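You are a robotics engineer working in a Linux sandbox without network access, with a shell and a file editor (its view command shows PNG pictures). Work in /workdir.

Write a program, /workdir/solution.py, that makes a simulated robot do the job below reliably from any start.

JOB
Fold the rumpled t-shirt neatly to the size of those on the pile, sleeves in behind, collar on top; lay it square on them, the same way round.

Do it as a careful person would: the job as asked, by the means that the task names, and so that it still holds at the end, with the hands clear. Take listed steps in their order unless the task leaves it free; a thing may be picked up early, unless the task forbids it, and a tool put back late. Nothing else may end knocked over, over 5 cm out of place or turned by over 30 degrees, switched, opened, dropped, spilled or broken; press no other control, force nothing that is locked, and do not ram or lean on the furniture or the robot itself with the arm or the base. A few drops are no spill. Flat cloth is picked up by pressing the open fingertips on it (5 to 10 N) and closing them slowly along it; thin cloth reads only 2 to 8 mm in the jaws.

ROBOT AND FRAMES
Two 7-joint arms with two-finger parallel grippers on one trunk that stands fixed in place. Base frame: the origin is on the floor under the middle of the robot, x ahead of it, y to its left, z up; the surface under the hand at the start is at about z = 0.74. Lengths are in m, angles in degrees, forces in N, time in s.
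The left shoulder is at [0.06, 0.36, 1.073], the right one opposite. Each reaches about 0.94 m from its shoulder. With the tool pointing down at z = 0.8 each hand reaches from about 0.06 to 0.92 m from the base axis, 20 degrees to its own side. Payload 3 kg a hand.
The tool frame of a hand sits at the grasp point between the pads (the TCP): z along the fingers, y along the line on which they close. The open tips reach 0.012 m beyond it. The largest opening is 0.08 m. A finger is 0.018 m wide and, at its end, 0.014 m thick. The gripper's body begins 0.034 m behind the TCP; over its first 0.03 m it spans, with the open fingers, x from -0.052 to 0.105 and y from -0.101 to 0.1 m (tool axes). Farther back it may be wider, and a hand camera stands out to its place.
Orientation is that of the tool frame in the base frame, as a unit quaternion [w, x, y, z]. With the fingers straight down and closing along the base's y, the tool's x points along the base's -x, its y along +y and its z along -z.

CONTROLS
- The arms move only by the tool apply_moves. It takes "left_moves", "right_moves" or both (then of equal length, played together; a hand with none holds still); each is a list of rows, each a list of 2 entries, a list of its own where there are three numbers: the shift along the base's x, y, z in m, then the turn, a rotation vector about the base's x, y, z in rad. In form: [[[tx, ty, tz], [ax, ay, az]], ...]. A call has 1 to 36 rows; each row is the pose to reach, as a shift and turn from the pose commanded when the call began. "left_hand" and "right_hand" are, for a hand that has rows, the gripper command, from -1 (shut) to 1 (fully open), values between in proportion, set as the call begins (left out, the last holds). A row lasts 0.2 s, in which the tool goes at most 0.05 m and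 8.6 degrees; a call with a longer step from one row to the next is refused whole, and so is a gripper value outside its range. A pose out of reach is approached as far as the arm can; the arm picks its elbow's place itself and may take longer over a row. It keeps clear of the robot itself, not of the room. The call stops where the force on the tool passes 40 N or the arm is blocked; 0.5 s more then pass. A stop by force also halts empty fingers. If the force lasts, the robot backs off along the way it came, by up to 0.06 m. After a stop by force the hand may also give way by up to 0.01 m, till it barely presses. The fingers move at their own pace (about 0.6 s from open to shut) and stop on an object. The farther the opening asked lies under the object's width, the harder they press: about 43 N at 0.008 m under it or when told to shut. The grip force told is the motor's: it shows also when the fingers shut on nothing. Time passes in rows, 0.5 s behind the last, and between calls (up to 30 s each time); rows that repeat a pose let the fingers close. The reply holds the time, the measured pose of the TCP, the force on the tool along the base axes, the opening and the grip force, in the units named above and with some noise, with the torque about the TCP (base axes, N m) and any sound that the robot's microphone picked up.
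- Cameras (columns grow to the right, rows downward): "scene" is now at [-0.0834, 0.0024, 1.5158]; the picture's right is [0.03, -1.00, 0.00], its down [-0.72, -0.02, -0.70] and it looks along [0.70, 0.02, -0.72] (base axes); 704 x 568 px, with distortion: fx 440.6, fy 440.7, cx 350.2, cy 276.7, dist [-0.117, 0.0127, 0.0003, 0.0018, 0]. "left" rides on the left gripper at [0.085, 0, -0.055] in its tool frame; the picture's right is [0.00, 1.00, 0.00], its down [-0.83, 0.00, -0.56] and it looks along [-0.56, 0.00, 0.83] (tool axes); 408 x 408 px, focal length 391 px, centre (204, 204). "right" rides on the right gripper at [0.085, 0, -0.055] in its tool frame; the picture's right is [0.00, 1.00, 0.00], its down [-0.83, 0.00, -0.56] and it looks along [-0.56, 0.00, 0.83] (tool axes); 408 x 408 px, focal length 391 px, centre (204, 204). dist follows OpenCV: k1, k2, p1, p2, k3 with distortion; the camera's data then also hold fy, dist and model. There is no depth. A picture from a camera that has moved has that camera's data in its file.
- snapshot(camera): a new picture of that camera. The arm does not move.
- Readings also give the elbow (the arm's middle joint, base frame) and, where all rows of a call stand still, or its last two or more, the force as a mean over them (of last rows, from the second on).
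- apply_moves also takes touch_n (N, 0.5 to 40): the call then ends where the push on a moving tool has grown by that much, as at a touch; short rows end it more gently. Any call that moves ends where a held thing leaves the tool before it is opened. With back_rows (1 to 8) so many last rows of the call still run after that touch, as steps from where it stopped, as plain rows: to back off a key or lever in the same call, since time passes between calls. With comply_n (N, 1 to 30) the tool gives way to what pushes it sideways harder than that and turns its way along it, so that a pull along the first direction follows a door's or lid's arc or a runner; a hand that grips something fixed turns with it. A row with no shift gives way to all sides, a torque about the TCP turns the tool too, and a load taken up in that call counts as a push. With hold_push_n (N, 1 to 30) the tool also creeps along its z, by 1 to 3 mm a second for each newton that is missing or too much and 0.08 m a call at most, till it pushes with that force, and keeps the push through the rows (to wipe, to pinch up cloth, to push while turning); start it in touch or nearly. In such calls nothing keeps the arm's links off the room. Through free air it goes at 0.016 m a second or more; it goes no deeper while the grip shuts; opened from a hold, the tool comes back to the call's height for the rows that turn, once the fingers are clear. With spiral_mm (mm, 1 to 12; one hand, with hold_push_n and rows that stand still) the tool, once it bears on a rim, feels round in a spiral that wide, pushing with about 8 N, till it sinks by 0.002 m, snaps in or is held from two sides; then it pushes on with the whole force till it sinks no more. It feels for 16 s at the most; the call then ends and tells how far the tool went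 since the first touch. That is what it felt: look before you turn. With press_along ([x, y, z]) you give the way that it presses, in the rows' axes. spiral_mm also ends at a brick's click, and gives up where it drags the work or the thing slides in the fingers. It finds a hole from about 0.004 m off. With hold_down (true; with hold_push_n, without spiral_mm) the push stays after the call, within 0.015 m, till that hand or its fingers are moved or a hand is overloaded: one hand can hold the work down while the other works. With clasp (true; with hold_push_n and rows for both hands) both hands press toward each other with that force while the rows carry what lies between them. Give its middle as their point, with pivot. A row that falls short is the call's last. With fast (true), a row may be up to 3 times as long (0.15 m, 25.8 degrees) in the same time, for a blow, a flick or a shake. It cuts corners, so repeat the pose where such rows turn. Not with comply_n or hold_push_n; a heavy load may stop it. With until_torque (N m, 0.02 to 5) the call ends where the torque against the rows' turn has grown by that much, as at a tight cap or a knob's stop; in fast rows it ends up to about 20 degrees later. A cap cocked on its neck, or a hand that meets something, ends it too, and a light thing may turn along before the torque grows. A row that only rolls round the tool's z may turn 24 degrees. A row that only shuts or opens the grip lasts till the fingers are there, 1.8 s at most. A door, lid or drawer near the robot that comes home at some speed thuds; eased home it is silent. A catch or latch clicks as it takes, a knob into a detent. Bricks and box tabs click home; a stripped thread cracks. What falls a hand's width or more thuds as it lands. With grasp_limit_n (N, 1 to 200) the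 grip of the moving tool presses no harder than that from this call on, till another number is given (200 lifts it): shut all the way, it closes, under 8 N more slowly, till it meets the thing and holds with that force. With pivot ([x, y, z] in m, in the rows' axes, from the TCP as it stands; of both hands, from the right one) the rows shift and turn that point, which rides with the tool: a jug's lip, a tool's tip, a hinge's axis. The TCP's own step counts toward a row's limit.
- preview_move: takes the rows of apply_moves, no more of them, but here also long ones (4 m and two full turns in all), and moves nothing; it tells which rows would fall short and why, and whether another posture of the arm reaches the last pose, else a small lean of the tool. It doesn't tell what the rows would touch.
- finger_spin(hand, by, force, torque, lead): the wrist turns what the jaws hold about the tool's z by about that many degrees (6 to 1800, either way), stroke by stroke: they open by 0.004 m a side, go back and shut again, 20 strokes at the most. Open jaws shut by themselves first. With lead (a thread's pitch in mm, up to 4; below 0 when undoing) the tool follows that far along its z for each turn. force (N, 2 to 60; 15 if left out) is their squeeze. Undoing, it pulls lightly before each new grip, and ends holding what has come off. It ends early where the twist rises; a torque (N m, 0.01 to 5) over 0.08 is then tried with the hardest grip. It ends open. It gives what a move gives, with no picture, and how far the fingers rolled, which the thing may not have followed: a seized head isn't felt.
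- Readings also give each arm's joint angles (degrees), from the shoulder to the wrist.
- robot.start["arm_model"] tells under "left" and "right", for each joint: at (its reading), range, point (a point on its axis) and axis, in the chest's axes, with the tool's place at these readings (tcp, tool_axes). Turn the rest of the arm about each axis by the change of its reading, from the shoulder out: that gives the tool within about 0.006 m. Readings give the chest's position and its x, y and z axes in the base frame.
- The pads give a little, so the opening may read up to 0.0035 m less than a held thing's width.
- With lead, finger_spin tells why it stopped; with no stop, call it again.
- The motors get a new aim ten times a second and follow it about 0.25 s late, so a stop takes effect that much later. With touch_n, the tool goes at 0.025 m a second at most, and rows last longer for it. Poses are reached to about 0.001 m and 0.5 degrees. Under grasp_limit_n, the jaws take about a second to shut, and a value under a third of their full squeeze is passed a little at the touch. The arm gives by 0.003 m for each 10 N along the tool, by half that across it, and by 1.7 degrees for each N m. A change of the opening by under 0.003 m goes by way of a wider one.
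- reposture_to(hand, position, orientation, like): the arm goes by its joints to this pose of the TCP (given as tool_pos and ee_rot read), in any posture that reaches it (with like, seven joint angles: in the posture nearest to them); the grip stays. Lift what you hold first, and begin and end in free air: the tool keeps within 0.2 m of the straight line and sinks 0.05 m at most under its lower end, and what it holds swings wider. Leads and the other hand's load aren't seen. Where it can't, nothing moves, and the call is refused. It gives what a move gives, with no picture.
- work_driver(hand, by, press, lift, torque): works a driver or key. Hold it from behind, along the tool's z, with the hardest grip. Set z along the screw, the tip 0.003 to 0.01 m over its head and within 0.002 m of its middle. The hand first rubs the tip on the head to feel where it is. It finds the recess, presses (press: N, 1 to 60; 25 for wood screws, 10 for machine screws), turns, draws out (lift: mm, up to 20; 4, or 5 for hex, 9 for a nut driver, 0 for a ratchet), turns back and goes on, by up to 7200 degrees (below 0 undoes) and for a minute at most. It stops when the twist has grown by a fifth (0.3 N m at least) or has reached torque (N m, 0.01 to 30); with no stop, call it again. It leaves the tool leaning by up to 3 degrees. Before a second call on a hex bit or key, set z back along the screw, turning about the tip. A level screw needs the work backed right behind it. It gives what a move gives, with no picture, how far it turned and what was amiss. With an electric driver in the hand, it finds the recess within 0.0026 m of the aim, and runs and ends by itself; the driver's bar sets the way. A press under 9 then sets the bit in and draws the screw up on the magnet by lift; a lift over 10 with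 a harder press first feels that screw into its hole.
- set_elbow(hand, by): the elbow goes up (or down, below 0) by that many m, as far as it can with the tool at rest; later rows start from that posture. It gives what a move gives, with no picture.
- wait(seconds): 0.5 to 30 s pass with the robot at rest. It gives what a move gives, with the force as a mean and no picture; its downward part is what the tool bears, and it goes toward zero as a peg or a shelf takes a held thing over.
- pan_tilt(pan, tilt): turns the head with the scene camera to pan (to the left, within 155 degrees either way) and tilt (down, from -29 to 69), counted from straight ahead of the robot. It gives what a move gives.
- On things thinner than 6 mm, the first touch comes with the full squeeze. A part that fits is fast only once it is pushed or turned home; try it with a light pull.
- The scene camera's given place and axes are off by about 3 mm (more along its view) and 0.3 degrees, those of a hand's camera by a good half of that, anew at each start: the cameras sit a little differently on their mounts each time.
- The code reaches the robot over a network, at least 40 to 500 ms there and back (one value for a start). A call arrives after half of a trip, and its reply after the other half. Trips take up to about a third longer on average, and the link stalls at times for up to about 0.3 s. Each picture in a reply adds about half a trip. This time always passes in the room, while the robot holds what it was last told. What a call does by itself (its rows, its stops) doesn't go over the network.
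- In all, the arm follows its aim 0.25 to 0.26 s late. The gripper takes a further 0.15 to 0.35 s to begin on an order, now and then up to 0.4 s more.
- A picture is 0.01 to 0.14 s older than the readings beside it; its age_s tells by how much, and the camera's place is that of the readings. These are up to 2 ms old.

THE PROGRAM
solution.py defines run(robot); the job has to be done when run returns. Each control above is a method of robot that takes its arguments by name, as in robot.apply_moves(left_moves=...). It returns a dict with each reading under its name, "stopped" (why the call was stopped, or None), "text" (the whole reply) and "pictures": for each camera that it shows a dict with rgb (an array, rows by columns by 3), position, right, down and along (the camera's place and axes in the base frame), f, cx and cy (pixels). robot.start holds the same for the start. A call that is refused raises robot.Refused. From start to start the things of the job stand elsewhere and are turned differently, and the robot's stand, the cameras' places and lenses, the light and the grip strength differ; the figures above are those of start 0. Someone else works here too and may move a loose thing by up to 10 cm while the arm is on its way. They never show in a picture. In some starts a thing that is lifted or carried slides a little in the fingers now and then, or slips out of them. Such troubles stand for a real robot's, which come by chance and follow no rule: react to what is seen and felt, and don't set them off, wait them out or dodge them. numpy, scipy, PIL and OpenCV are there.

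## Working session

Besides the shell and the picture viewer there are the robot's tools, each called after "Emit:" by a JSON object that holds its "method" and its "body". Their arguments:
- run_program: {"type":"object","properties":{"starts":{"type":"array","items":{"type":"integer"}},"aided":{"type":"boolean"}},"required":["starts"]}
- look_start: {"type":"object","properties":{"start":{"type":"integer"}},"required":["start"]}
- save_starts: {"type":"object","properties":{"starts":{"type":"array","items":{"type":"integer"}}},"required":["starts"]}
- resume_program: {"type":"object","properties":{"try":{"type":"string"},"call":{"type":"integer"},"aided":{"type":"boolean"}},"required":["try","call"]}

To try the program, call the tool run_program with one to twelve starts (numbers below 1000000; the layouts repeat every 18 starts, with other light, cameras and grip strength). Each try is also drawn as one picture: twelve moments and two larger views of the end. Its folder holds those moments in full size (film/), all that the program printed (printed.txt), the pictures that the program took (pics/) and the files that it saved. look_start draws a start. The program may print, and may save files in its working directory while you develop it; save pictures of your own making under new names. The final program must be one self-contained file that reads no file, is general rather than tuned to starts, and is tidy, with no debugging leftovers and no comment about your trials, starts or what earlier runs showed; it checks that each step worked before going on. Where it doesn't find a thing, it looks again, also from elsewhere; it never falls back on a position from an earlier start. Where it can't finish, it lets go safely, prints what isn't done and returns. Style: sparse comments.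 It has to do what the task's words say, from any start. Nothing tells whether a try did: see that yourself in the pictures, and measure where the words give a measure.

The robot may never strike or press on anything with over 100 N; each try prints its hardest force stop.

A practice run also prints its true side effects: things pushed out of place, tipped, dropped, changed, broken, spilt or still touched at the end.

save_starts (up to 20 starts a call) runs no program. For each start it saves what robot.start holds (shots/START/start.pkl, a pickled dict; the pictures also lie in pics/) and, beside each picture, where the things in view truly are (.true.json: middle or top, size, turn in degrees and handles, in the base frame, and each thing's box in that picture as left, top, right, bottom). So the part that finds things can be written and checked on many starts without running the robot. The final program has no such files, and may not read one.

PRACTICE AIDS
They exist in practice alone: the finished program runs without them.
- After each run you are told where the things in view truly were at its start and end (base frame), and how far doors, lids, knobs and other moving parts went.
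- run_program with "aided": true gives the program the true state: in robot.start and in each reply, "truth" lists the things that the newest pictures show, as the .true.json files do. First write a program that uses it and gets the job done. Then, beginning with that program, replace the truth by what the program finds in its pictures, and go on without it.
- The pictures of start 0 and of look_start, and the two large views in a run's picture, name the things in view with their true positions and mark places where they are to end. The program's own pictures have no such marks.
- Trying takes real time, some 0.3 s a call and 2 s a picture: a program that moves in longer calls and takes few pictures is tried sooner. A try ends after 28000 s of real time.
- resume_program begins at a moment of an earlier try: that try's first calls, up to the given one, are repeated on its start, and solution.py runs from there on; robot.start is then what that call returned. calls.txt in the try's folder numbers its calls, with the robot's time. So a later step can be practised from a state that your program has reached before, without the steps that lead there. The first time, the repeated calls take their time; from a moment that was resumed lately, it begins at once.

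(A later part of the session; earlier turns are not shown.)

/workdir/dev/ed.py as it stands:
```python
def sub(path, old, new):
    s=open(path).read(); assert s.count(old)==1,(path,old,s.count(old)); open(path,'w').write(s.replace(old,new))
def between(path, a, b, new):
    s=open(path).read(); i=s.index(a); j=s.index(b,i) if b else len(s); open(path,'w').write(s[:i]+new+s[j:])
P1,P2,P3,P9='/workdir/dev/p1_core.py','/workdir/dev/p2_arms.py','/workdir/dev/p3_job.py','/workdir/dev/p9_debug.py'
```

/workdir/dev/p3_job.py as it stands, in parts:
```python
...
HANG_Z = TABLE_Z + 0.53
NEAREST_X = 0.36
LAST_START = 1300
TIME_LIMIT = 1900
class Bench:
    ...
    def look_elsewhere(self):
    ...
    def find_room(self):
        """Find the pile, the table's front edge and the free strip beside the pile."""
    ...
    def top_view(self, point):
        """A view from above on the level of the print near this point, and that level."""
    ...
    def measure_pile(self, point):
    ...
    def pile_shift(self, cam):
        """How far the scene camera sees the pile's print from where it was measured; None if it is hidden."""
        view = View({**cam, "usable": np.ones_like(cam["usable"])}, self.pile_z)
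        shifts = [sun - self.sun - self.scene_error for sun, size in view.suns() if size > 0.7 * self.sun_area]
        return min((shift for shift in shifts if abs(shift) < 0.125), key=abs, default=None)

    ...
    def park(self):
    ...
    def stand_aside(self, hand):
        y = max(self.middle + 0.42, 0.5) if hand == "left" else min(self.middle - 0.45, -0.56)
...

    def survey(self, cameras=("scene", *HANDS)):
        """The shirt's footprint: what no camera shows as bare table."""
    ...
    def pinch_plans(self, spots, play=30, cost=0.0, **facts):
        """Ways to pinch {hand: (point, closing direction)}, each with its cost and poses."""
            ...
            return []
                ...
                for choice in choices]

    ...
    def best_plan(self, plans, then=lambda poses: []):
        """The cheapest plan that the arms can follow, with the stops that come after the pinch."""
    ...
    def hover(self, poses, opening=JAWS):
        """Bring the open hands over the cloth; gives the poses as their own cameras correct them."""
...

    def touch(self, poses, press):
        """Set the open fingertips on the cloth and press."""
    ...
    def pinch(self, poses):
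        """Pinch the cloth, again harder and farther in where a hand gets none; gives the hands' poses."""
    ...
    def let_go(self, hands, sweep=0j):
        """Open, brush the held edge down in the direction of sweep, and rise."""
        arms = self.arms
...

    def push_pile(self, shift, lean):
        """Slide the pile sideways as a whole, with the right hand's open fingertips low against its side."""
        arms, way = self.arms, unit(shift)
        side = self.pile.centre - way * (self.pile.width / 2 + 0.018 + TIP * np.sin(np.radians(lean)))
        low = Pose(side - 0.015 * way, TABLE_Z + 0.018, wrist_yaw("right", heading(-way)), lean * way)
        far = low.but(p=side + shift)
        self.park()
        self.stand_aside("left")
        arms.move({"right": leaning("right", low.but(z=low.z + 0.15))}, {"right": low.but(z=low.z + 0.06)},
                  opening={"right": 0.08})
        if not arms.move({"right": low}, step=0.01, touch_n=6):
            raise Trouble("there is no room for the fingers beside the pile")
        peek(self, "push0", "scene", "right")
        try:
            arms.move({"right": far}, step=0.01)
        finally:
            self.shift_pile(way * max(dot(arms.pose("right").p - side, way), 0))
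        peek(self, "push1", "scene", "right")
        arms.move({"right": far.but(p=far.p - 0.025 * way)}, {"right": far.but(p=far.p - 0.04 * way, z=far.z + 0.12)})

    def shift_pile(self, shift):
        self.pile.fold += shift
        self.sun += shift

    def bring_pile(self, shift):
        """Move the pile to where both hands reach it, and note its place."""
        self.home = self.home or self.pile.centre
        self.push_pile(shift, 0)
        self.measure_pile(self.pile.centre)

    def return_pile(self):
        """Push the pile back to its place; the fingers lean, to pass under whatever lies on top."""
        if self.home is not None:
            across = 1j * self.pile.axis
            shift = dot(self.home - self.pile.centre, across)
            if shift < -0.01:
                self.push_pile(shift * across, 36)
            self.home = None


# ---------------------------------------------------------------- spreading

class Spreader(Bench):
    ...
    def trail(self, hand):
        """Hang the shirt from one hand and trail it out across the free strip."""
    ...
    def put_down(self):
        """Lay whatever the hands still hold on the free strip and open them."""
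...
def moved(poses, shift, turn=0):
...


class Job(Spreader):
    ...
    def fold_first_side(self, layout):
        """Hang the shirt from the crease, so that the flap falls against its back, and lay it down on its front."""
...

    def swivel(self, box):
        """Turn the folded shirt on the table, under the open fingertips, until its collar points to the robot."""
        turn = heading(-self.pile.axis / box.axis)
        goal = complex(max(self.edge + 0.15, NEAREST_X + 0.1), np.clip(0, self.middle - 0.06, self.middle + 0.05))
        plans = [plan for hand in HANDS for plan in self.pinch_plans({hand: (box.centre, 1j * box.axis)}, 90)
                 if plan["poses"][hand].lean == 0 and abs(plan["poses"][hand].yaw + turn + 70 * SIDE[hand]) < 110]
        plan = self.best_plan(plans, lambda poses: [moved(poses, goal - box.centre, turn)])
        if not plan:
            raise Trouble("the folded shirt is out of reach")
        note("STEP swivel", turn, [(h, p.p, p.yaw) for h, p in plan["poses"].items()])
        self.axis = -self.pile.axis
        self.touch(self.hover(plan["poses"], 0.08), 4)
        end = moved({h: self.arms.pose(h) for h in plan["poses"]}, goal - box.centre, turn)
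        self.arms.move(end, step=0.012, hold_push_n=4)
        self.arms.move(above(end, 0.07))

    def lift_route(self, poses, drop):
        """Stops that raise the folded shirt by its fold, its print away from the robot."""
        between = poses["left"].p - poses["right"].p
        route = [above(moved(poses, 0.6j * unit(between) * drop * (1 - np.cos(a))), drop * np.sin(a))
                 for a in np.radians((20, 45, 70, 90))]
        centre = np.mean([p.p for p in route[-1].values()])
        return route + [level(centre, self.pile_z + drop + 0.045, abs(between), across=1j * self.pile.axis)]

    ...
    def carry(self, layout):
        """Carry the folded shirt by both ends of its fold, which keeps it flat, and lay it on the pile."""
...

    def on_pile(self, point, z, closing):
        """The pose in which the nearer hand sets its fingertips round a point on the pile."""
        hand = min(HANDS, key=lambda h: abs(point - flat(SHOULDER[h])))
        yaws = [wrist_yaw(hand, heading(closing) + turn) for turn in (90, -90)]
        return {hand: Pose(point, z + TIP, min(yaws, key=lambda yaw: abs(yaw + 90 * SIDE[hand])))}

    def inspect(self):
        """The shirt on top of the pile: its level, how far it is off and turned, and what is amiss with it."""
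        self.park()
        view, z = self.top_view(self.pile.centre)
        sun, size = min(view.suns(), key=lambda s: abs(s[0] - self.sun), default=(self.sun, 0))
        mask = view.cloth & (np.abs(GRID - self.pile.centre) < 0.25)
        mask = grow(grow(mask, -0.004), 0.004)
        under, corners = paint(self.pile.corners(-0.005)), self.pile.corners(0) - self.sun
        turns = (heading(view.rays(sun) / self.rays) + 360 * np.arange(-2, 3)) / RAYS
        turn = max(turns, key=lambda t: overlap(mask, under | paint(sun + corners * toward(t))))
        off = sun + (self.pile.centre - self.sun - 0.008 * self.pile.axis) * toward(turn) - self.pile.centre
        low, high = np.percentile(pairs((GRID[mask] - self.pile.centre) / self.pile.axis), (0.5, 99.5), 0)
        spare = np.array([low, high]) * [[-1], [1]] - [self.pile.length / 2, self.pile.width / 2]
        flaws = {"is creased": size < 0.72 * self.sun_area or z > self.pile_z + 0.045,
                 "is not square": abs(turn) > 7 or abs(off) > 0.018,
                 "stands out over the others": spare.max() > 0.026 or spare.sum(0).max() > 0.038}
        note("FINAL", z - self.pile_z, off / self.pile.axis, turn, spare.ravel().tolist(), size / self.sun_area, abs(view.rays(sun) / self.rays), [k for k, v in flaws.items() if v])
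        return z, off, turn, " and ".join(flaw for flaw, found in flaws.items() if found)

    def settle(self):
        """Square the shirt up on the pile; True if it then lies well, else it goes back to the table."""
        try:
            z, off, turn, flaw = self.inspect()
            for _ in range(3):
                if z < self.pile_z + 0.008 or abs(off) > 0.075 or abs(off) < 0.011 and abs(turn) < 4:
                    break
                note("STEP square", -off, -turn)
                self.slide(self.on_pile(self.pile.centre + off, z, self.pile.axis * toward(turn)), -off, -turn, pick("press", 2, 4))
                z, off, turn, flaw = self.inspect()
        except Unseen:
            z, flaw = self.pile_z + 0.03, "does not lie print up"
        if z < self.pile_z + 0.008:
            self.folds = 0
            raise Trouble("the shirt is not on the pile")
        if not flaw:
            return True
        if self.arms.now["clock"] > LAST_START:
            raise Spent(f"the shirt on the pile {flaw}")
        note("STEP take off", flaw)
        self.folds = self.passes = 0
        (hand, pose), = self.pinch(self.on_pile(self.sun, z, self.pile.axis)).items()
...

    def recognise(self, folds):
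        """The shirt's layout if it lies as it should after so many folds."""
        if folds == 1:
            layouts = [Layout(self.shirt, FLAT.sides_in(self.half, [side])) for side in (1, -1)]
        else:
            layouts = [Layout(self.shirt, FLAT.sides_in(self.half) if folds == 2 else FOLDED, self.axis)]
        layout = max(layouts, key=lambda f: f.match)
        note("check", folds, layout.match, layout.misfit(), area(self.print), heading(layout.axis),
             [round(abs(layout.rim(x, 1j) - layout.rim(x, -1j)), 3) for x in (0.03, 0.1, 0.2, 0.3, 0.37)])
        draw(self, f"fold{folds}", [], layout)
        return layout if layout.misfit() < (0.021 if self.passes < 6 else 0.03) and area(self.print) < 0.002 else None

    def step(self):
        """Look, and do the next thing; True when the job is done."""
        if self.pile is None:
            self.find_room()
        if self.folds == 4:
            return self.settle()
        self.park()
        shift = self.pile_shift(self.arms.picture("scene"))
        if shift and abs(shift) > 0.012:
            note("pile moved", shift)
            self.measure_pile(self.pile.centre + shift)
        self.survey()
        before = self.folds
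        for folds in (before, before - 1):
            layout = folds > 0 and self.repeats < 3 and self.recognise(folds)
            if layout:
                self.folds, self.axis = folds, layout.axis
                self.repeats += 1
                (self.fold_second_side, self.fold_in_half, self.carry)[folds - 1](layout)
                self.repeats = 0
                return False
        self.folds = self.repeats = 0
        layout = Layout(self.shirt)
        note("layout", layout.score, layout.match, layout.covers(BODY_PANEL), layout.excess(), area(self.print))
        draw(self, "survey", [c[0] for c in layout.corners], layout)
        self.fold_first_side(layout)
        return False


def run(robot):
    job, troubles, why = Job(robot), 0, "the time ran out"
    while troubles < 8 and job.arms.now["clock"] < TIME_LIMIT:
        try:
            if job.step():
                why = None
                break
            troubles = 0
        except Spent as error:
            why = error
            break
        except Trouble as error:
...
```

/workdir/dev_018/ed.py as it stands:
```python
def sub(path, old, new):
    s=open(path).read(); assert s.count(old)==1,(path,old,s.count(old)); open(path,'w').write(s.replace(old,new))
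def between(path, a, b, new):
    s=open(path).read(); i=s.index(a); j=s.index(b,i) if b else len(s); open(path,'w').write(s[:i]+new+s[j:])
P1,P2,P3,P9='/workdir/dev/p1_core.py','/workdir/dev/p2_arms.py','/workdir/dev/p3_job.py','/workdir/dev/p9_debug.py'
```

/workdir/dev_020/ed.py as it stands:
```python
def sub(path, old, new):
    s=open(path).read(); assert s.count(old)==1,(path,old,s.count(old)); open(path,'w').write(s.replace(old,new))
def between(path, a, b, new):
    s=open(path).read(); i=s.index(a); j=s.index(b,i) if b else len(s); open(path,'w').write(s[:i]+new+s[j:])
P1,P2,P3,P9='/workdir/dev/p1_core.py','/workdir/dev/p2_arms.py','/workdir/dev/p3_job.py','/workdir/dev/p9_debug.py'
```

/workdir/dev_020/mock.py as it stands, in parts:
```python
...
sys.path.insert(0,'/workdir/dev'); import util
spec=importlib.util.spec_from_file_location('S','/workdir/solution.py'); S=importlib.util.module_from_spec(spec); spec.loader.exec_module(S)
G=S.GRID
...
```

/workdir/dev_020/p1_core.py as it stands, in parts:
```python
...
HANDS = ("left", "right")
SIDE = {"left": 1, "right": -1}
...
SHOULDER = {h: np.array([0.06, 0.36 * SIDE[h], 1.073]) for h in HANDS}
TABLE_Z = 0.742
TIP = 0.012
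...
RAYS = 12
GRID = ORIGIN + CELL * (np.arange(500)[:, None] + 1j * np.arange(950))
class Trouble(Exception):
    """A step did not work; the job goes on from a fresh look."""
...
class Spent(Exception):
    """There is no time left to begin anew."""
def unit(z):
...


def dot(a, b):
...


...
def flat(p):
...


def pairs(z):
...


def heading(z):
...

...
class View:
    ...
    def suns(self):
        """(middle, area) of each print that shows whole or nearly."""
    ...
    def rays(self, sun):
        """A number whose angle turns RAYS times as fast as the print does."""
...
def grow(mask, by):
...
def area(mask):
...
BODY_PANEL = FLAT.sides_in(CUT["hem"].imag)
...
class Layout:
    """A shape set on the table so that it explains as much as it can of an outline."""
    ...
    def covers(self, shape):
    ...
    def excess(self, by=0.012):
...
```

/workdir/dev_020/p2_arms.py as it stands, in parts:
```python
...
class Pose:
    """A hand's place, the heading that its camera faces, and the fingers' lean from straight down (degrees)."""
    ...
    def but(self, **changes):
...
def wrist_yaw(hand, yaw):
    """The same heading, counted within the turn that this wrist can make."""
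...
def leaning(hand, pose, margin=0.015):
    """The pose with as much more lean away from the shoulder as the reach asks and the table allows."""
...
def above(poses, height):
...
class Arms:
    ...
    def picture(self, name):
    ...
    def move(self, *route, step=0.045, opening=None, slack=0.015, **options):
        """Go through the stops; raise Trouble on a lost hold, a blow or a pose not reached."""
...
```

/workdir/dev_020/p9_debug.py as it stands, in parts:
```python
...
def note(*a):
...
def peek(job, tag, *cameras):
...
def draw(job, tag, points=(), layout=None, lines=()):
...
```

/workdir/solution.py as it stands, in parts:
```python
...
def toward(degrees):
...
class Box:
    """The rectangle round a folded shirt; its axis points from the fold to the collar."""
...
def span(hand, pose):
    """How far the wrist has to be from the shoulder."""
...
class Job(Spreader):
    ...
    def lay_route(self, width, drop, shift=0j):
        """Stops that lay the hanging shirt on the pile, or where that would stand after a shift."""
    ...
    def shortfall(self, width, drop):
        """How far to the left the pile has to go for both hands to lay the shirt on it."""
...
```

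```bash
cd /workdir; grep -vE "^posture" runs/022_start5/log.txt | sed -E 's/l:\[[^]]*\] w=[0-9.]+ F=\[[^]]*\] e=\[[^]]*\]//; s/e=\[.*//' | cut -c1-200 | sed -n '6,200p'
```

```text
pile 0.776 (0.666-0.279j) 1.245 0.175 0.214 (0.625-0.28j) 0.006 (-0.005+0.011j) 0.44 0.091 315.25 1.827
[11] apply t=14.6 real=1    r:[0.68, -0.169, 1.14] w=42.1 F=[-0.1, -0.5, 0.6] 
[12] apply t=16.4 real=1    r:[0.681, -0.169, 1.139] w=42.1 F=[1.1, 0.3, -0.4] 
[13] apply t=22.1 real=2    r:[0.667, -0.397, 0.821] w=80.2 F=[0.0, -0.6, 0.6] 
[14] apply t=25.3 real=1    r:[0.668, -0.402, 0.759] w=80.2 F=[0.1, -0.5, -0.1] 
[17] apply t=27.9 real=1    r:[0.668, -0.334, 0.76] w=80.2 F=[1.0, -0.4, 0.2] 
[20] apply t=30.0 real=1    r:[0.666, -0.375, 0.878] w=80.2 F=[-0.1, 0.4, -0.4] 
[21] apply t=35.5 real=2    r:[0.667, -0.334, 1.102] w=80.2 F=[-1.0, 0.1, 0.5] 
[23] apply t=37.4 real=1    r:[0.664, -0.179, 1.114] w=80.2 F=[1.2, 0.0, 0.3] 
[26] apply t=41.8 real=1    r:[0.682, -0.167, 1.142] w=42.1 F=[0.8, -0.9, -0.9] 
[27] pan_t t=43.0 real=1    r:[0.682, -0.167, 1.142] w=42.1 F=[-0.3, 0.7, -0.5] 
pile 0.774 (0.661-0.23j) 4.512 0.174 0.215 (0.62-0.231j) 0.006 (-0.003+0.009j) 0.44 0.091 317.634 4.772
[29] apply t=45.5 real=1    r:[0.681, -0.166, 1.141] w=42.1 F=[0.0, 0.2, 0.6] 
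[30] apply t=48.5 real=1    r:[0.651, -0.107, 0.82] w=80.2 F=[-0.1, 0.4, 0.1] 
[31] apply t=51.6 real=1    r:[0.651, -0.106, 0.761] w=80.2 F=[-0.2, 0.1, 0.1] 
LEAN 36 (0.653-0.118j)
[32] apply t=52.9 real=1    r:[0.654, -0.118, 0.76] w=80.2 F=[0.9, -0.1, 0.7] 
[0.0,0.03,-0.01]
[33] apply t=53.9 real=1    r:[0.653, -0.128, 0.76] w=80.2 F=[-0.3, -0.3, -0.9] 
[-0.01,0.0,0.01]
[34] apply t=55.0 real=1    r:[0.654, -0.137, 0.761] w=80.2 F=[0.2, 1.3, 2.1] 
[-0.03,-0.1,0.01]
[35] apply t=56.1 real=1    r:[0.655, -0.146, 0.761] w=80.2 F=[-0.6, 4.6, 6.3] 
[-0.09,-0.05,-0.05]
[36] apply t=57.5 real=1 stopped in row 2 (right hand): the force on the tool changed by as muc   r:[0.656, -0.154, 0.761] w=80.2 F=[0.5, -0.6, -0.1] 
[0.0,-0.01,0.01]
[37] apply t=58.8 real=1    r:[0.656, -0.166, 0.762] w=80.2 F=[0.8, 2.3, 5.3] 
[-0.06,0.04,-0.03]
[40] apply t=60.9 real=1    r:[0.656, -0.137, 0.878] w=80.2 F=[0.8, 0.2, -0.9] 
[41] apply t=64.1 real=1    r:[0.68, -0.169, 1.141] w=41.8 F=[0.2, 0.3, -0.1] 
[42] apply t=65.7 real=1    r:[0.66, -0.335, 1.103] w=41.8 F=[0.4, -0.3, 0.4] 
[44] apply t=68.7 real=1    r:[0.662, -0.178, 1.113] w=41.8 F=[0.3, 0.0, -0.2] 
[47] apply t=72.2 real=1    r:[0.68, -0.171, 1.142] w=41.8 F=[0.1, 0.3, 1.1] 
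[48] pan_t t=73.4 real=0    r:[0.68, -0.171, 1.142] w=41.8 F=[0.4, 0.9, -0.7] 
pile 0.776 (0.665-0.267j) 3.333 0.173 0.215 (0.623-0.268j) 0.006 (-0.006+0.011j) 0.44 0.091 309.303 3.256
[50] apply t=75.0 real=1    r:[0.679, -0.169, 1.14] w=41.8 F=[0.7, -0.3, 0.0] 
[51] apply t=76.9 real=1    r:[0.68, -0.169, 1.139] w=41.8 F=[-0.1, 1.0, -0.7] 
[52] apply t=82.6 real=2    r:[0.671, -0.387, 0.819] w=80.1 F=[0.3, 0.4, 0.7] 
[53] apply t=85.6 real=1    r:[0.674, -0.387, 0.762] w=80.1 F=[-0.7, 0.0, -1.1] 
[56] apply t=88.3 real=1    r:[0.667, -0.321, 0.759] w=80.1 F=[0.3, 0.1, 0.3] 
[59] apply t=90.4 real=1    r:[0.67, -0.361, 0.879] w=80.1 F=[0.0, -0.4, 0.0] 
[60] apply t=95.7 real=2    r:[0.662, -0.323, 1.103] w=80.1 F=[0.8, 0.1, 0.9] 
[62] apply t=97.8 real=1    r:[0.664, -0.164, 1.114] w=80.1 F=[-0.5, 0.7, -0.6] 
[65] apply t=102.1 real=1    r:[0.678, -0.17, 1.14] w=42.0 F=[0.6, 0.2, -0.8] 
[66] pan_t t=103.3 real=1    r:[0.678, -0.17, 1.14] w=42.0 F=[0.5, 0.1, 0.6] 
pile 0.777 (0.658-0.219j) 5.838 0.172 0.214 (0.617-0.222j) 0.006 (-0.006+0.011j) 0.44 0.091 314.35 5.787
[68] apply t=106.7 real=1    r:[0.678, -0.17, 1.14] w=42.0 F=[0.1, -0.2, 0.4] 
[69] apply t=109.9 real=1    r:[0.646, -0.1, 0.817] w=79.8 F=[0.7, 0.2, -0.7] 
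[70] apply t=113.0 real=1    r:[0.646, -0.098, 0.758] w=79.8 F=[-0.9, 0.2, 0.1] 
LEAN 25 (0.647-0.11j)
[71] apply t=114.3 real=1    r:[0.647, -0.11, 0.756] w=79.8 F=[-0.1, -0.7, -0.1] 
[0.03,0.0,-0.01]
[72] apply t=115.4 real=1    r:[0.648, -0.12, 0.757] w=79.8 F=[-0.1, 0.9, 0.4] 
[0.02,0.0,0.03]
[73] apply t=116.6 real=1    r:[0.65, -0.13, 0.757] w=79.8 F=[0.2, 0.0, 0.0] 
[0.0,0.01,0.03]
[74] apply t=117.7 real=1    r:[0.65, -0.141, 0.757] w=79.8 F=[-0.2, 0.4, -0.7] 
[-0.02,0.04,-0.02]
[75] apply t=118.9 real=1    r:[0.651, -0.15, 0.757] w=79.8 F=[0.2, 0.6, 0.0] 
[0.05,0.0,-0.06]
[76] apply t=120.0 real=1    r:[0.652, -0.16, 0.756] w=79.8 F=[-0.8, 0.7, -0.3] 
[-0.01,-0.01,0.0]
[79] apply t=122.8 real=1    r:[0.65, -0.128, 0.876] w=79.8 F=[-0.8, 0.0, -1.4] 
[80] apply t=125.5 real=1    r:[0.679, -0.169, 1.142] w=41.9 F=[0.0, -0.3, -0.7] 
[81] apply t=126.9 real=1    r:[0.658, -0.324, 1.099] w=41.9 F=[-0.2, 0.8, 0.1] 
[83] apply t=128.9 real=1    r:[0.657, -0.169, 1.114] w=41.9 F=[1.0, 0.3, 0.2] 
[86] apply t=131.6 real=1    r:[0.682, -0.169, 1.141] w=41.9 F=[-1.1, 0.7, 0.1] 
[87] pan_t t=132.8 real=0    r:[0.682, -0.169, 1.141] w=41.9 F=[0.2, 0.9, 0.5] 
pile 0.774 (0.662-0.261j) 4.187 0.174 0.216 (0.62-0.262j) 0.006 (-0.003+0.01j) 0.44 0.091 313.672 3.672
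```

```bash
cd /workdir; for r in 018 019 020; do for d in runs/${r}_start*; do n=${d##*start}; echo "$r L$((n%18)) $(grep -hE '^way|^pick force|preview refused|short' $d/log.txt | cut -c1-60 | tr '\n' '|' | cut -c1-200)"; done; done
```

```text
018 L0 shift (-0+0j) short 0|
018 L1 [147] apply t=296.6 real=4  ["right hand out of reach, appro|TROUBLE a move ended 0.396 m short (out of reach)|[154] previ t=None real=1  ['left hand would fall short: row|preview refused [[left,(0.42
018 L3 shift (-0+0j) short 0|
018 L5 [116] previ t=None real=1  ['left hand would fall short: row|preview refused [[left,(0.479+0.085j),-0.594,(7-0.073j)],[ri|[117] previ t=None real=1  ['left hand would fall short: row|preview refused [
018 L6 shift (-0-0j) short 0|
018 L8 
018 L9 [128] apply t=221.6 real=30  ['right hand out of reach, appr|TROUBLE a move ended 0.294 m short (out of reach)|
018 L11 [156] previ t=None real=1  ['left hand would fall short: row|preview refused [[left,(0.423-0.122j),-0.687,(6.999-0.084j)]|[157] previ t=None real=1  ['left hand would fall short: row|preview refused [
018 L12 [146] apply t=280.8 real=55  ['right hand out of reach, appr|TROUBLE a move ended 0.097 m short (out of reach)|
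018 L15 [116] previ t=None real=1  ['left hand would fall short: row|preview refused [[left,(0.429+0.087j),-2.837,(6.991-0.346j)]|[117] previ t=None real=1  ['left hand would fall short: row|preview refused [
018 L16 [139] previ t=None real=1  ['left hand would fall short: row|preview refused [[left,(0.417+0.138j),0.512,(7+0.063j)],[rig|[140] previ t=None real=1  ['left hand would fall short: row|preview refused [
018 L17 shift (-0+0j) short 0|
019 L0 way [5,0.04]|
019 L1 [132] apply t=288.4 real=1  ["right hand out of reach, appro|[133] apply t=290.3 real=2  ["right hand out of reach, appro|TROUBLE a move ended 0.397 m short (out of reach)|[134] apply t=291.5 real=1  
019 L2 [79] previ t=None real=1  ['left hand would fall short: row |preview refused [[left,(0.555-0.15j),-46.698,(-6.858+7.278j)|way [25,0.0]|
019 L3 way [0,0.0]|
019 L4 [148] previ t=None real=2  ['left hand would fall short: row|preview refused [[left,(0.424-0.123j),-177.845,(29.979+1.128|way [5,0.0]|
019 L5 way [40,0.0]|
019 L6 way [0,0.0]|
019 L8 way [30,0.0]|
019 L9 [145] apply t=265.4 real=50  ['left hand out of reach, appro|way [35,0.01]|
019 L11 [141] previ t=None real=1  ['left hand would fall short: row|preview refused [[left,(0.438+0.096j),-0.141,(7-0.017j)],[ri|[142] previ t=None real=1  ['left hand would fall short: row|preview refused [
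019 L12 
019 L13 way [30,0.0]|
020 L11 [101] previ t=None real=1  ['left hand would fall short: row|preview refused [[left,(0.446+0.101j),-1.262,(6.998-0.154j)]|pick force 1|way [25,0.04]|
020 L0 
020 L1 
020 L2 pick force 1|way [20,0.02]|
020 L3 pick force 1|way [20,0.02]|
020 L5 pick force 1|way [20,0.02]|
020 L8 pick force 1|way [20,0.02]|
020 L9 [147] apply t=256.9 real=67  ['left hand out of reach, appro|pick force 0|way [25,0.0]|
020 L11 pick force 1|way [25,0.04]|
020 L12 pick force 0|way [0,0.0]|
020 L17 
020 L9 
```

```bash
cd /workdir; grep -n "def best_lay_route" -A14 runs/019_start*/solution.py | head -16 | cut -c1-200 | sed 's/.*solution.py.//'; grep -h "^pick" runs/019_start*/log.txt | head; cat > /tmp/t.py <<'E'
import importlib.util,numpy as np
spec=importlib.util.spec_from_file_location('S','/workdir/solution.py'); S=importlib.util.module_from_spec(spec); spec.loader.exec_module(S)
P=[(.615,-.33),(.515,-.33),(.615,-.28),(.565,-.23),(.565,-.28),(.665,-.28),(.465,-.33),(.615,-.28),(.515,-.43),(.665,-.38),(.465,-.33),(.615,-.48),(.565,-.33),(.515,-.38),(.515,-.28),(.615,-.28),(.565,-.23),(.565,-.03)]
for k,(x,y) in enumerate(P):
    j=S.Job.__new__(S.Job); b=S.Box.__new__(S.Box); b.axis=S.toward(1.2); b.length=0.215; b.width=0.175; b.fold=complex(x,y)-b.axis*0.1075
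    j.pile=b; j.pile_z=0.775
    s=j.shortfall(0.16,0.2); r=j.lay_route(0.16,0.2,s)
    print(k,round(abs(s),3),[(round(abs(st['left'].lean)),round(S.span('left',st['left']),3)) for st in r])
E
python3 /tmp/t.py
```

```text
1100:    def best_lay_route(self, width, drop):
1101-        """The route that lays the shirt as nearly square as both arms can reach."""
1102-        ways = sorted(itertools.product(range(0, 45, 5), np.arange(0, 0.09, 0.01)), key=lambda w: w[0] / 30 + w[1] / 0.035)
1103-        for way in ways:
1104-            route = self.lay_route(width, drop, *way)
1105-            if all(map(feasible, route)) and all(self.clears_pile(p, 0.022) for p in route[-1].values()):
1106-                if self.arms.can(*route):
1107-                    note("way", way)
1108-                    return route
1109-        raise Trouble("the pile is out of reach")
1110-
1111-    def carry(self, layout):
1112-        """Carry the folded shirt by its shoulders, which keeps the sleeves in, and lay it on the pile."""
1113-        box = Box(layout)
1114-        note("package", box.width, box.length, heading(box.axis), area(self.shirt))
--
0 0.0 [(36, 0.689), (54, 0.69), (54, 0.69), (57, 0.689), (33, 0.685), (19, 0.688), (10, 0.682), (12, 0.652)]
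1 0.0 [(16, 0.681), (22, 0.689), (22, 0.689), (22, 0.684), (10, 0.684), (12, 0.648), (12, 0.618), (12, 0.593)]
2 0.0 [(24, 0.689), (36, 0.688), (36, 0.688), (36, 0.686), (21, 0.683), (10, 0.681), (12, 0.646), (12, 0.614)]
3 0.0 [(12, 0.673), (15, 0.682), (15, 0.682), (13, 0.686), (12, 0.653), (12, 0.611), (12, 0.575), (12, 0.544)]
4 0.0 [(16, 0.682), (24, 0.683), (24, 0.683), (21, 0.687), (10, 0.684), (12, 0.646), (12, 0.611), (12, 0.582)]
5 0.0 [(39, 0.688), (68, 0.693), (68, 0.693), (68, 0.697), (36, 0.684), (21, 0.682), (10, 0.681), (12, 0.648)]
6 0.0 [(12, 0.67), (13, 0.686), (13, 0.686), (10, 0.69), (12, 0.651), (12, 0.617), (12, 0.59), (12, 0.567)]
7 0.0 [(24, 0.689), (36, 0.688), (36, 0.688), (36, 0.686), (21, 0.683), (10, 0.681), (12, 0.646), (12, 0.614)]
8 0.0 [(40, 0.688), (57, 0.69), (57, 0.69), (69, 0.694), (37, 0.686), (25, 0.685), (16, 0.684), (12, 0.678)]
9 0.09 [(42, 0.687), (68, 0.697), (68, 0.697), (68, 0.702), (36, 0.689), (21, 0.687), (10, 0.687), (12, 0.654)]
10 0.0 [(12, 0.67), (13, 0.686), (13, 0.686), (10, 0.69), (12, 0.651), (12, 0.617), (12, 0.59), (12, 0.567)]
11 0.13 [(42, 0.688), (69, 0.697), (69, 0.697), (69, 0.702), (39, 0.686), (25, 0.684), (13, 0.686), (12, 0.665)]
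12 0.0 [(24, 0.686), (36, 0.683), (36, 0.683), (33, 0.687), (19, 0.689), (10, 0.681), (12, 0.649), (12, 0.621)]
13 0.0 [(25, 0.689), (36, 0.683), (36, 0.683), (33, 0.687), (22, 0.683), (11, 0.688), (12, 0.659), (12, 0.635)]
14 0.0 [(12, 0.668), (13, 0.686), (13, 0.686), (13, 0.68), (12, 0.648), (12, 0.611), (12, 0.579), (12, 0.552)]
15 0.0 [(24, 0.689), (36, 0.688), (36, 0.688), (36, 0.686), (21, 0.683), (10, 0.681), (12, 0.646), (12, 0.614)]
16 0.0 [(12, 0.673), (15, 0.682), (15, 0.682), (13, 0.686), (12, 0.653), (12, 0.611), (12, 0.575), (12, 0.544)]
17 0.0 [(12, 0.572), (12, 0.609), (12, 0.609), (12, 0.601), (12, 0.547), (12, 0.498), (12, 0.454), (12, 0.414)]
```

```bash
cd /workdir; cat > /tmp/e2.py <<'E'
import sys; sys.path.insert(0,'/workdir/dev')
from ed import *

between(P3,'    def push_pile(self','    def shift_pile(self','''    def push_pile(self, shift, lean, gap):
        """Slide the pile sideways as a whole, with the right hand's open fingertips low against its side."""
        arms, way = self.arms, unit(shift)
        side = self.pile.centre - way * (self.pile.width / 2 + 0.015)
        low = Pose(side - gap * way, TABLE_Z + TIP + 0.003, wrist_yaw("right", heading(-way)), lean * way)
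        self.park()
        self.stand_aside("left")
        arms.move({"right": leaning("right", low.but(z=low.z + 0.15))}, {"right": low.but(z=low.z + 0.07)},
                  opening={"right": 0.08})
        arms.move({"right": low}, step=0.01, touch_n=6)
        if arms.pose("right").z < low.z + 0.004:
            peek(self, "push0", "scene")
            arms.move({"right": low.but(p=side + shift)}, step=0.01, touch_n=15)
            peek(self, "push1", "scene", "right")
        end = arms.pose("right")
        done = max(dot(end.p - side, way), 0)
        note("pushed", shift, done)
        self.shift_pile(done * way)
        back = end.but(p=end.p - min(done, gap) * way, z=end.z + 0.003)
        arms.move({"right": back}, {"right": back.but(z=back.z + 0.12)}, step=0.02)
        if done < 0.005:
            raise Trouble("the pile could not be pushed")

''')
between(P3,'    def bring_pile(self','# ---------------------------------------------------------------- spreading','''    def bring_pile(self, shift):
        """Move the pile to where both hands reach it, and note where it belongs."""
        self.home = self.home or self.pile.centre
        self.push_pile(shift, 0, 0.015)
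        self.measure_pile(self.pile.centre)

    def return_pile(self):
        """Push the pile back to its place; the fingers lean, to pass under whatever lies on top."""
        with contextlib.suppress(Trouble):
            while self.home and (self.pile.centre - self.home).imag > 0.012:
                self.push_pile(self.home - self.pile.centre, 28, 0.04)
            self.home = None


''')
between(P3,'    def swivel(self','    def lift_route(self','''    def swivel(self, box, goal):
        """Turn the folded shirt on the table, under the open fingertips, until its collar points to the robot."""
        turn = heading(-self.pile.axis / box.axis)
        plans = [plan for hand in HANDS for plan in self.pinch_plans({hand: (box.centre, 1j * box.axis)}, 90)
                 if plan["poses"][hand].lean == 0 and abs(plan["poses"][hand].yaw + turn + 70 * SIDE[hand]) < 110]
        plan = self.best_plan(plans, lambda poses: [moved(poses, goal - box.centre, turn)])
        if not plan:
            raise Trouble("the folded shirt is out of reach")
        note("STEP swivel", turn, [(h, p.p, p.yaw) for h, p in plan["poses"].items()])
        self.axis = -self.pile.axis
        self.touch(self.hover(plan["poses"], 0.08), 4)
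        end = moved({h: self.arms.pose(h) for h in plan["poses"]}, goal - box.centre, turn)
        self.arms.move(end, step=0.012, hold_push_n=4)
        self.arms.move(above(end, 0.07))

''')
between(P3,'    def carry(self','    def on_pile(self','''    def carry(self, box):
        """Carry the folded shirt by both ends of its fold, which keeps it flat, and lay it on the pile."""
        across, drop = -1j * box.axis, box.length - 0.012
        spots = {h: (box.fold + 0.004 * box.axis + SIDE[h] * across * (box.width / 2 - 0.018), box.axis) for h in HANDS}
        plans = [plan for plan in self.pinch_plans(spots, 0)
                 if all(abs(p.yaw - heading(-box.axis) + 90 * SIDE[h]) < 1 for h, p in plan["poses"].items())]
        plan = self.best_plan(plans, lambda poses: self.lift_route(poses, drop))
        if not plan:
            raise Trouble("the folded shirt is out of reach")
        note("STEP carry", plan["cost"], [(h, p.p, p.yaw, p.lean) for h, p in plan["poses"].items()])
        held = self.pinch(plan["poses"])
        self.folds = 4
        self.arms.move(*self.lift_route(held, drop), step=0.04, slack=0.03)
        shift = self.pile_shift(self.arms.picture("scene"))
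        if shift and abs(shift) > 0.008:
            note("shift", shift)
            self.shift_pile(shift)
        self.arms.move(*self.lay_route(abs(held["left"].p - held["right"].p) + 0.003, drop), step=0.035, slack=0.02)
        peek(self, "laid")
        self.let_go(HANDS, -0.025 * self.pile.axis)

    def deliver(self, layout):
        """Do the next of these: turn the folded shirt to the robot, bring the pile within reach, carry it over."""
        box = Box(layout)
        note("package", box.width, box.length, heading(box.axis), area(self.shirt))
        peek(self, "package", "left")
        ready = complex(max(self.edge + 0.15, NEAREST_X + 0.1), np.clip(0, self.middle - 0.06, self.middle + 0.05))
        shift = self.shortfall(box.width - 0.03, box.length - 0.012)
        if dot(box.axis, -self.pile.axis) < 0.9 or abs(box.centre - ready) > 0.06:
            self.swivel(box, ready)
        elif shift:
            note("STEP bring", shift)
            self.bring_pile(shift + 0.04 * unit(shift))
        else:
            self.carry(box)

''')
between(P3,'    def on_pile(self','    def recognise(self','''    def inspect(self):
        """The height of the shirt on top of the pile, the middle of its print, and what is amiss with it."""
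        self.park()
        view, z = self.top_view(self.pile.centre)
        sun, size = min(view.suns(), key=lambda s: abs(s[0] - self.sun), default=(self.sun, 0))
        mask = grow(grow(view.cloth & (np.abs(GRID - self.pile.centre) < 0.25), -0.004), 0.004)
        turn = heading(view.rays(sun) / self.rays) / RAYS
        off = sun - self.sun - 0.008 * self.pile.axis
        low, high = np.percentile(pairs((GRID[mask] - self.pile.centre) / self.pile.axis), (0.5, 99.5), 0)
        spare = np.array([-low, high]) - [self.pile.length / 2, self.pile.width / 2]
        flaws = {"is creased": size < 0.72 * self.sun_area or z > self.pile_z + 0.045,
                 "is not square": abs(turn) > 7 or abs(off) > 0.02,
                 "stands out over the others": spare.max() > 0.026 or spare.sum(0).max() > 0.038}
        note("FINAL", z - self.pile_z, off / self.pile.axis, turn, spare.ravel().tolist(), size / self.sun_area, abs(view.rays(sun) / self.rays), [k for k, v in flaws.items() if v])
        return z, sun, " and ".join(flaw for flaw, found in flaws.items() if found)

    def take_off(self, point, z):
        """Lift the top shirt off the pile and trail it out on the free strip."""
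        hand = min(HANDS, key=lambda h: abs(point - flat(SHOULDER[h])))
        pose = self.pinch({hand: Pose(point, z + TIP, heading(self.pile.axis))})[hand]
        self.folds = self.passes = 0
        self.arms.move({hand: leaning(hand, pose.but(z=HANG_Z))}, slack=0.05)
        peek(self, "off")
        self.trail(hand)
        self.lay_tail(hand)

    def settle(self):
        """True if the shirt lies well on the pile; else it goes back to the table."""
        self.return_pile()
        try:
            z, point, flaw = self.inspect()
        except Unseen:
            z, point, flaw = self.pile_z + 0.03, self.sun, "does not lie print up"
        if z < self.pile_z + 0.008:
            self.folds = 0
            raise Trouble("the shirt is not on the pile")
        if flaw and self.arms.now["clock"] > LAST_START:
            raise Spent(f"the shirt on the pile {flaw}")
        if flaw:
            note("STEP take off", flaw)
            self.take_off(point, z)
        return not flaw

''')
between(P3,'    def step(self',None,'''    def step(self):
        """Look, and do the next thing; True when the shirt lies as it should."""
        if self.pile is None:
            self.find_room()
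        if self.folds == 4:
            return self.settle()
        if self.folds < 3:
            self.return_pile()
        self.park()
        shift = self.pile_shift(self.arms.picture("scene"))
        if shift and abs(shift) > 0.012:
            note("pile moved", shift)
            self.measure_pile(self.pile.centre + shift)
        self.survey()
        for folds in (self.folds, self.folds - 1):
            layout = folds > 0 and self.repeats < 4 and self.recognise(folds)
            if layout:
                self.folds, self.axis = folds, layout.axis
                self.repeats += 1
                (self.fold_second_side, self.fold_in_half, self.deliver)[folds - 1](layout)
                self.repeats = 0
                return False
        self.folds = self.repeats = 0
        layout = Layout(self.shirt)
        note("layout", layout.score, layout.match, layout.covers(BODY_PANEL), layout.excess(), area(self.print))
        draw(self, "survey", [c[0] for c in layout.corners], layout)
        self.fold_first_side(layout)
        return False

    def work(self):
        """Go on step by step; gives what is left undone, if anything."""
        troubles = 0
        while self.arms.now["clock"] < TIME_LIMIT:
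            try:
                if self.step():
                    return None
                troubles = 0
            except Spent as why:
                return str(why)
            except Exception as why:
                note("TROUBLE", why, "" if isinstance(why, Trouble) else __import__("traceback").format_exc())
                self.put_down()
                troubles += 1
                if troubles == 8:
                    return f"the shirt does not lie folded on the pile ({why})"
                if isinstance(why, Unseen):
                    self.look_elsewhere()
                    self.folds = 4 if self.pile else 0
        return "the shirt is not folded and checked on the pile in the time allowed"


def run(robot):
    job = Job(robot)
    undone = [job.work()]
    job.return_pile()
    undone.append(job.home and "the pile is not back in its place")
    with contextlib.suppress(Trouble):
        job.park()
    print("Not done: " + "; ".join(filter(None, undone)) + "." if any(undone) else "The shirt lies folded on the pile.")
''')
E
python3 /tmp/e2.py; grep -n "def shake_out" -A6 dev/p3_job.py; grep -h -B3 -A12 "STEP take off" runs/020_start*/log.txt | cut -c1-230 | head -60
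```

```text
402:    def shake_out(self, hand):
403-        """Hang the shirt from the point in this hand and the one farthest from it, and lay it down."""
404-        self.trail(hand)
405-        self.take_tip(OTHER[hand])
406-        self.lay_away(self.hang(0.56, HANG_Z), self.hanging()[0])
407-
408-    def spread(self, layout):
posture left [4.0,1.0,-3.0,-0.0,0.0,0.0,1.0]
posture right [-3.0,1.0,1.0,-1.0,-0.0,0.0,-1.0]
[193] apply t=312.5 real=1   l:[0.635, 0.157, 1.138] w=42.3 F=[-0.1, 0.6, 0.3] e=[0.18, 0.31, 1.37] r:[0.616, -0.586, 1.102] w=41.8 F=[-1.0, 1.0, 1.0] e=[0.18, -0.4, 1.37]
STEP take off does not lie print up
[195] apply t=316.0 real=2   l:[0.481, 0.497, 1.139] w=42.3 F=[0.5, 0.5, -0.1] e=[0.01, 0.41, 1.39] r:[0.616, -0.587, 1.101] w=41.8 F=[0.5, -0.3, -0.2] e=[0.18, -0.4, 1.38]
[196] apply t=317.9 real=1   l:[0.481, 0.498, 1.139] w=42.3 F=[-1.1, 0.0, 0.2] e=[0.01, 0.41, 1.39] r:[0.574, -0.482, 0.918] w=41.8 F=[-0.6, -0.3, 0.0] e=[0.19, -0.38, 1.37]
[197] apply t=319.1 real=3   l:[0.481, 0.498, 1.139] w=42.3 F=[0.1, 0.5, -0.9] e=[0.01, 0.41, 1.39] r:[0.574, -0.482, 0.83] w=41.8 F=[-0.2, -0.3, 0.0] e=[0.25, -0.38, 1.34]
[198] apply t=320.9 real=15   l:[0.481, 0.498, 1.139] w=42.3 F=[0.4, 0.4, -0.5] e=[0.01, 0.41, 1.39] r:[0.574, -0.482, 0.816] w=41.8 F=[-0.6, 0.2, 1.3] e=[0.26, -0.39, 1.33]
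[199] apply t=322.8 real=17   l:[0.481, 0.497, 1.139] w=42.3 F=[-0.2, 0.1, 0.0] e=[0.01, 0.41, 1.39] r:[0.574, -0.482, 0.803] w=41.8 F=[-0.3, -1.2, 1.4] e=[0.27, -0.39, 1.33]
[200] apply t=324.6 real=22   l:[0.481, 0.497, 1.139] w=42.3 F=[-0.7, 0.0, -0.6] e=[0.01, 0.41, 1.39] r:[0.574, -0.482, 0.801] w=41.9 F=[-0.6, 0.2, 5.4] e=[0.27, -0.39, 1.32]
[201] apply t=327.6 real=41   l:[0.481, 0.498, 1.139] w=42.3 F=[-0.7, 0.4, 0.2] e=[0.01, 0.41, 1.39] r:[0.575, -0.482, 0.8] w=4.7 F=[2.0, -0.2, 5.6] e=[0.27, -0.39, 1.32]
[202] apply t=330.4 real=36   l:[0.481, 0.497, 1.139] w=42.3 F=[-0.1, 0.0, -0.6] e=[0.01, 0.41, 1.39] r:[0.571, -0.483, 1.269] w=4.6 F=[0.6, -0.3, -0.6] e=[0.11, -0.38, 1.39]
[204] apply t=337.3 real=73   l:[0.481, 0.498, 1.139] w=42.3 F=[-0.4, -0.6, -0.1] e=[0.01, 0.41, 1.39] r:[0.559, -0.328, 0.862] w=4.6 F=[-0.1, 0.9, -0.5] e=[0.21, -0.35, 1.36]
[205] apply t=340.5 real=28   l:[0.632, 0.151, 1.14] w=42.3 F=[0.8, -0.2, -0.2] e=[0.18, 0.31, 1.37] r:[0.559, -0.328, 0.862] w=4.6 F=[-0.1, 0.0, -0.8] e=[0.21, -0.36, 1.36]
TROUBLE the trailing tip is out of reach
[208] apply t=342.1 real=10   l:[0.631, 0.152, 1.14] w=42.3 F=[0.1, 0.4, 0.3] e=[0.18, 0.31, 1.38] r:[0.559, -0.327, 0.832] w=4.6 F=[0.9, 0.6, -0.3] e=[0.23, -0.35, 1.35]
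--
[193] apply t=334.2 real=1   l:[0.639, 0.35, 1.14] w=42.0 F=[1.1, -0.2, 0.2] e=[0.16, 0.36, 1.38] r:[0.617, -0.384, 1.1] w=41.9 F=[-0.1, -0.3, -0.4] e=[0.15, -0.36, 1.39]
[195] apply t=336.9 real=1   l:[0.639, 0.351, 1.14] w=42.0 F=[0.2, 0.4, -0.5] e=[0.16, 0.36, 1.38] r:[0.618, -0.23, 1.115] w=41.9 F=[-1.0, -0.3, 0.0] e=[0.18, -0.31, 1.37]
FINAL 0.033 (-0.003+0.008j) 28.026 [0.0,0.001,-0.007,0.028] 0.476 0.184 [is creased,is not square,stands out over the others]
STEP take off is creased and is not square and stands out over the others
[198] apply t=339.7 real=1   l:[0.48, 0.51, 1.142] w=42.0 F=[0.2, 0.1, -0.7] e=[0.03, 0.35, 1.4] r:[0.618, -0.23, 1.115] w=41.9 F=[-0.6, -0.1, 1.2] e=[0.18, -0.31, 1.37]
[199] apply t=342.4 real=1   l:[0.481, 0.51, 1.142] w=42.0 F=[-0.1, -1.2, 0.3] e=[0.03, 0.35, 1.4] r:[0.575, -0.28, 0.922] w=41.9 F=[-0.4, -0.3, -0.2] e=[0.18, -0.33, 1.38]
[200] apply t=343.7 real=2   l:[0.481, 0.51, 1.142] w=42.0 F=[0.1, 0.5, 0.8] e=[0.03, 0.35, 1.4] r:[0.574, -0.281, 0.834] w=41.9 F=[-0.3, 0.3, 0.5] e=[0.24, -0.31, 1.34]
[201] apply t=345.6 real=12   l:[0.481, 0.51, 1.142] w=42.0 F=[-0.2, 0.1, -0.8] e=[0.03, 0.35, 1.4] r:[0.574, -0.281, 0.819] w=41.9 F=[0.9, 0.2, 0.4] e=[0.25, -0.31, 1.33]
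[202] apply t=347.5 real=21   l:[0.481, 0.51, 1.142] w=42.0 F=[-0.3, 0.1, -0.5] e=[0.03, 0.35, 1.4] r:[0.574, -0.281, 0.806] w=41.8 F=[0.3, -0.1, 2.1] e=[0.25, -0.31, 1.33]
[203] apply t=349.4 real=24   l:[0.481, 0.51, 1.142] w=42.0 F=[0.0, -0.5, -0.2] e=[0.03, 0.35, 1.4] r:[0.574, -0.281, 0.802] w=41.7 F=[-0.3, -0.7, 4.6] e=[0.25, -0.31, 1.32]
[204] apply t=355.9 real=79   l:[0.481, 0.51, 1.142] w=42.0 F=[-0.1, -0.4, 0.6] e=[0.03, 0.35, 1.4] r:[0.576, -0.281, 0.801] w=7.0 F=[1.7, -1.1, 5.4] e=[0.26, -0.3, 1.33]
[205] apply t=358.9 real=34   l:[0.481, 0.51, 1.142] w=42.0 F=[0.7, -0.9, 0.1] e=[0.03, 0.35, 1.4] r:[0.576, -0.281, 1.271] w=7.0 F=[-0.1, -0.5, 0.1] e=[0.11, -0.36, 1.4]
[207] apply t=366.4 real=76   l:[0.481, 0.509, 1.142] w=42.0 F=[-1.3, -0.3, -0.5] e=[0.03, 0.35, 1.4] r:[0.559, -0.129, 0.858] w=5.3 F=[0.7, -0.2, -0.4] e=[0.23, -0.28, 1.35]
[208] apply t=368.9 real=30   l:[0.64, 0.35, 1.142] w=42.0 F=[-0.1, 0.0, 0.4] e=[0.16, 0.36, 1.38] r:[0.559, -0.129, 0.858] w=5.3 F=[-0.9, -0.5, 0.7] e=[0.23, -0.28, 1.35]
TROUBLE the trailing tip is out of reach
[211] apply t=370.7 real=16   l:[0.64, 0.35, 1.141] w=42.0 F=[0.5, 0.3, 0.6] e=[0.16, 0.36, 1.38] r:[0.559, -0.129, 0.833] w=5.3 F=[-0.3, 0.3, 0.9] e=[0.24, -0.27, 1.33]
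--
[222] apply t=370.5 real=1   l:[0.58, 0.403, 1.141] w=41.5 F=[-0.5, -0.2, -0.2] e=[0.1, 0.37, 1.4] r:[0.565, -0.327, 1.103] w=41.5 F=[-0.3, -0.3, 0.2] e=[0.1, -0.37, 1.4]
[224] apply t=372.3 real=1   l:[0.579, 0.402, 1.141] w=41.5 F=[-0.3, 0.5, 1.3] e=[0.1, 0.37, 1.4] r:[0.563, -0.175, 1.112] w=41.5 F=[-0.1, -0.6, 0.0] e=[0.15, -0.31, 1.38]
FINAL 0.026 (0.001-0.011j) -11.189 [-0.003,0.021,0.001,0.026] 0.584 0.118 [is creased,is not square,stands out over the others]
STEP take off is creased and is not square and stands out over the others
[227] apply t=375.6 real=2   l:[0.481, 0.562, 1.139] w=41.5 F=[0.2, 0.4, 0.2] e=[0.03, 0.39, 1.4] r:[0.563, -0.175, 1.112] w=41.5 F=[-0.1, 0.0, 0.3] e=[0.15, -0.31, 1.38]
[228] apply t=377.5 real=1   l:[0.481, 0.562, 1.139] w=41.5 F=[-0.4, -0.1, -0.8] e=[0.03, 0.39, 1.4] r:[0.522, -0.228, 0.916] w=41.5 F=[-1.3, 0.3, 0.6] e=[0.16, -0.33, 1.38]
[229] apply t=378.8 real=3   l:[0.481, 0.562, 1.139] w=41.5 F=[0.3, -0.6, -0.3] e=[0.03, 0.39, 1.4] r:[0.524, -0.226, 0.826] w=41.5 F=[-0.9, -0.5, -0.3] e=[0.22, -0.3, 1.35]
[230] apply t=380.7 real=20   l:[0.481, 0.561, 1.139] w=41.5 F=[-0.2, 0.0, -0.4] e=[0.03, 0.39, 1.4] r:[0.524, -0.226, 0.812] w=41.5 F=[-0.2, -0.2, 0.7] e=[0.23, -0.3, 1.35]
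[231] apply t=382.6 real=21   l:[0.481, 0.562, 1.139] w=41.5 F=[0.6, -0.1, 0.4] e=[0.03, 0.39, 1.4] r:[0.524, -0.226, 0.802] w=41.7 F=[-0.6, -0.1, 2.4] e=[0.24, -0.3, 1.34]
[232] apply t=384.5 real=23   l:[0.481, 0.562, 1.139] w=41.5 F=[0.1, 0.8, 0.2] e=[0.03, 0.39, 1.4] r:[0.524, -0.226, 0.8] w=41.7 F=[-0.8, -0.7, 5.4] e=[0.23, -0.3, 1.34]
[233] apply t=391.0 real=76   l:[0.481, 0.562, 1.139] w=41.5 F=[-0.5, -0.2, -0.4] e=[0.03, 0.39, 1.4] r:[0.526, -0.225, 0.8] w=6.2 F=[0.8, -0.5, 7.1] e=[0.24, -0.3, 1.34]
[234] apply t=393.9 real=41   l:[0.481, 0.561, 1.139] w=41.5 F=[0.7, 1.0, 0.1] e=[0.03, 0.39, 1.4] r:[0.524, -0.224, 1.268] w=6.2 F=[-0.3, 0.7, -0.9] e=[0.07, -0.36, 1.4]
[236] apply t=400.8 real=82   l:[0.481, 0.562, 1.139] w=41.5 F=[0.2, 0.7, -0.6] e=[0.03, 0.39, 1.4] r:[0.501, -0.079, 0.863] w=4.4 F=[0.2, 0.3, 0.0] e=[0.21, -0.28, 1.35]
[237] apply t=403.3 real=16   l:[0.578, 0.402, 1.141] w=41.5 F=[-1.0, -0.5, -1.1] e=[0.1, 0.37, 1.4] r:[0.501, -0.078, 0.864] w=4.4 F=[0.2, 0.0, -0.3] e=[0.2, -0.28, 1.36]
TROUBLE the trailing tip is out of reach
[240] apply t=405.2 real=11   l:[0.579, 0.402, 1.141] w=41.5 F=[-0.9, 0.9, 0.1] e=[0.1, 0.37, 1.4] r:[0.5, -0.079, 0.832] w=4.4 F=[-0.5, -0.1, -1.1] e=[0.22, -0.26, 1.34]
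--
[192] apply t=359.2 real=1   l:[0.683, 0.352, 1.139] w=42.5 F=[-0.5, -0.5, 0.5] e=[0.2, 0.37, 1.37] r:[0.663, -0.383, 1.102] w=42.0 F=[0.0, -1.0, 0.8] e=[0.19, -0.37, 1.37]
[194] apply t=361.6 real=1   l:[0.683, 0.352, 1.14] w=42.5 F=[0.4, 0.6, 0.3] e=[0.2, 0.38, 1.37] r:[0.664, -0.225, 1.114] w=42.0 F=[0.3, 0.7, 0.4] e=[0.23, -0.32, 1.35]
FINAL 0.031 (-0+0.002j) 7.378 [0.008,0.002,-0.005,0.018] 0.783 0.895 [is not square]
STEP take off is not square
[197] apply t=364.8 real=1   l:[0.479, 0.51, 1.14] w=42.5 F=[0.4, 0.0, -0.6] e=[0.04, 0.33, 1.4] r:[0.664, -0.226, 1.114] w=42.0 F=[0.4, -0.1, -0.1] e=[0.22, -0.32, 1.35]
[198] apply t=367.0 real=1   l:[0.478, 0.509, 1.14] w=42.5 F=[-0.5, 0.5, 0.9] e=[0.04, 0.33, 1.4] r:[0.623, -0.278, 0.92] w=42.0 F=[-0.5, -0.5, -0.5] e=[0.22, -0.36, 1.35]
[199] apply t=368.4 real=1   l:[0.478, 0.509, 1.14] w=42.5 F=[-0.1, 1.7, 0.1] e=[0.04, 0.33, 1.4] r:[0.622, -0.278, 0.831] w=42.0 F=[0.5, 0.8, -0.1] e=[0.27, -0.36, 1.32]
[200] apply t=370.4 real=2   l:[0.478, 0.509, 1.14] w=42.5 F=[-0.9, -0.2, -0.6] e=[0.04, 0.33, 1.4] r:[0.622, -0.279, 0.817] w=42.0 F=[0.2, -1.2, 0.5] e=[0.28, -0.36, 1.31]
[201] apply t=372.4 real=17   l:[0.478, 0.509, 1.14] w=42.5 F=[-0.5, 0.1, -0.3] e=[0.04, 0.33, 1.4] r:[0.622, -0.279, 0.803] w=41.7 F=[-0.9, 0.4, 2.7] e=[0.29, -0.36, 1.31]
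```

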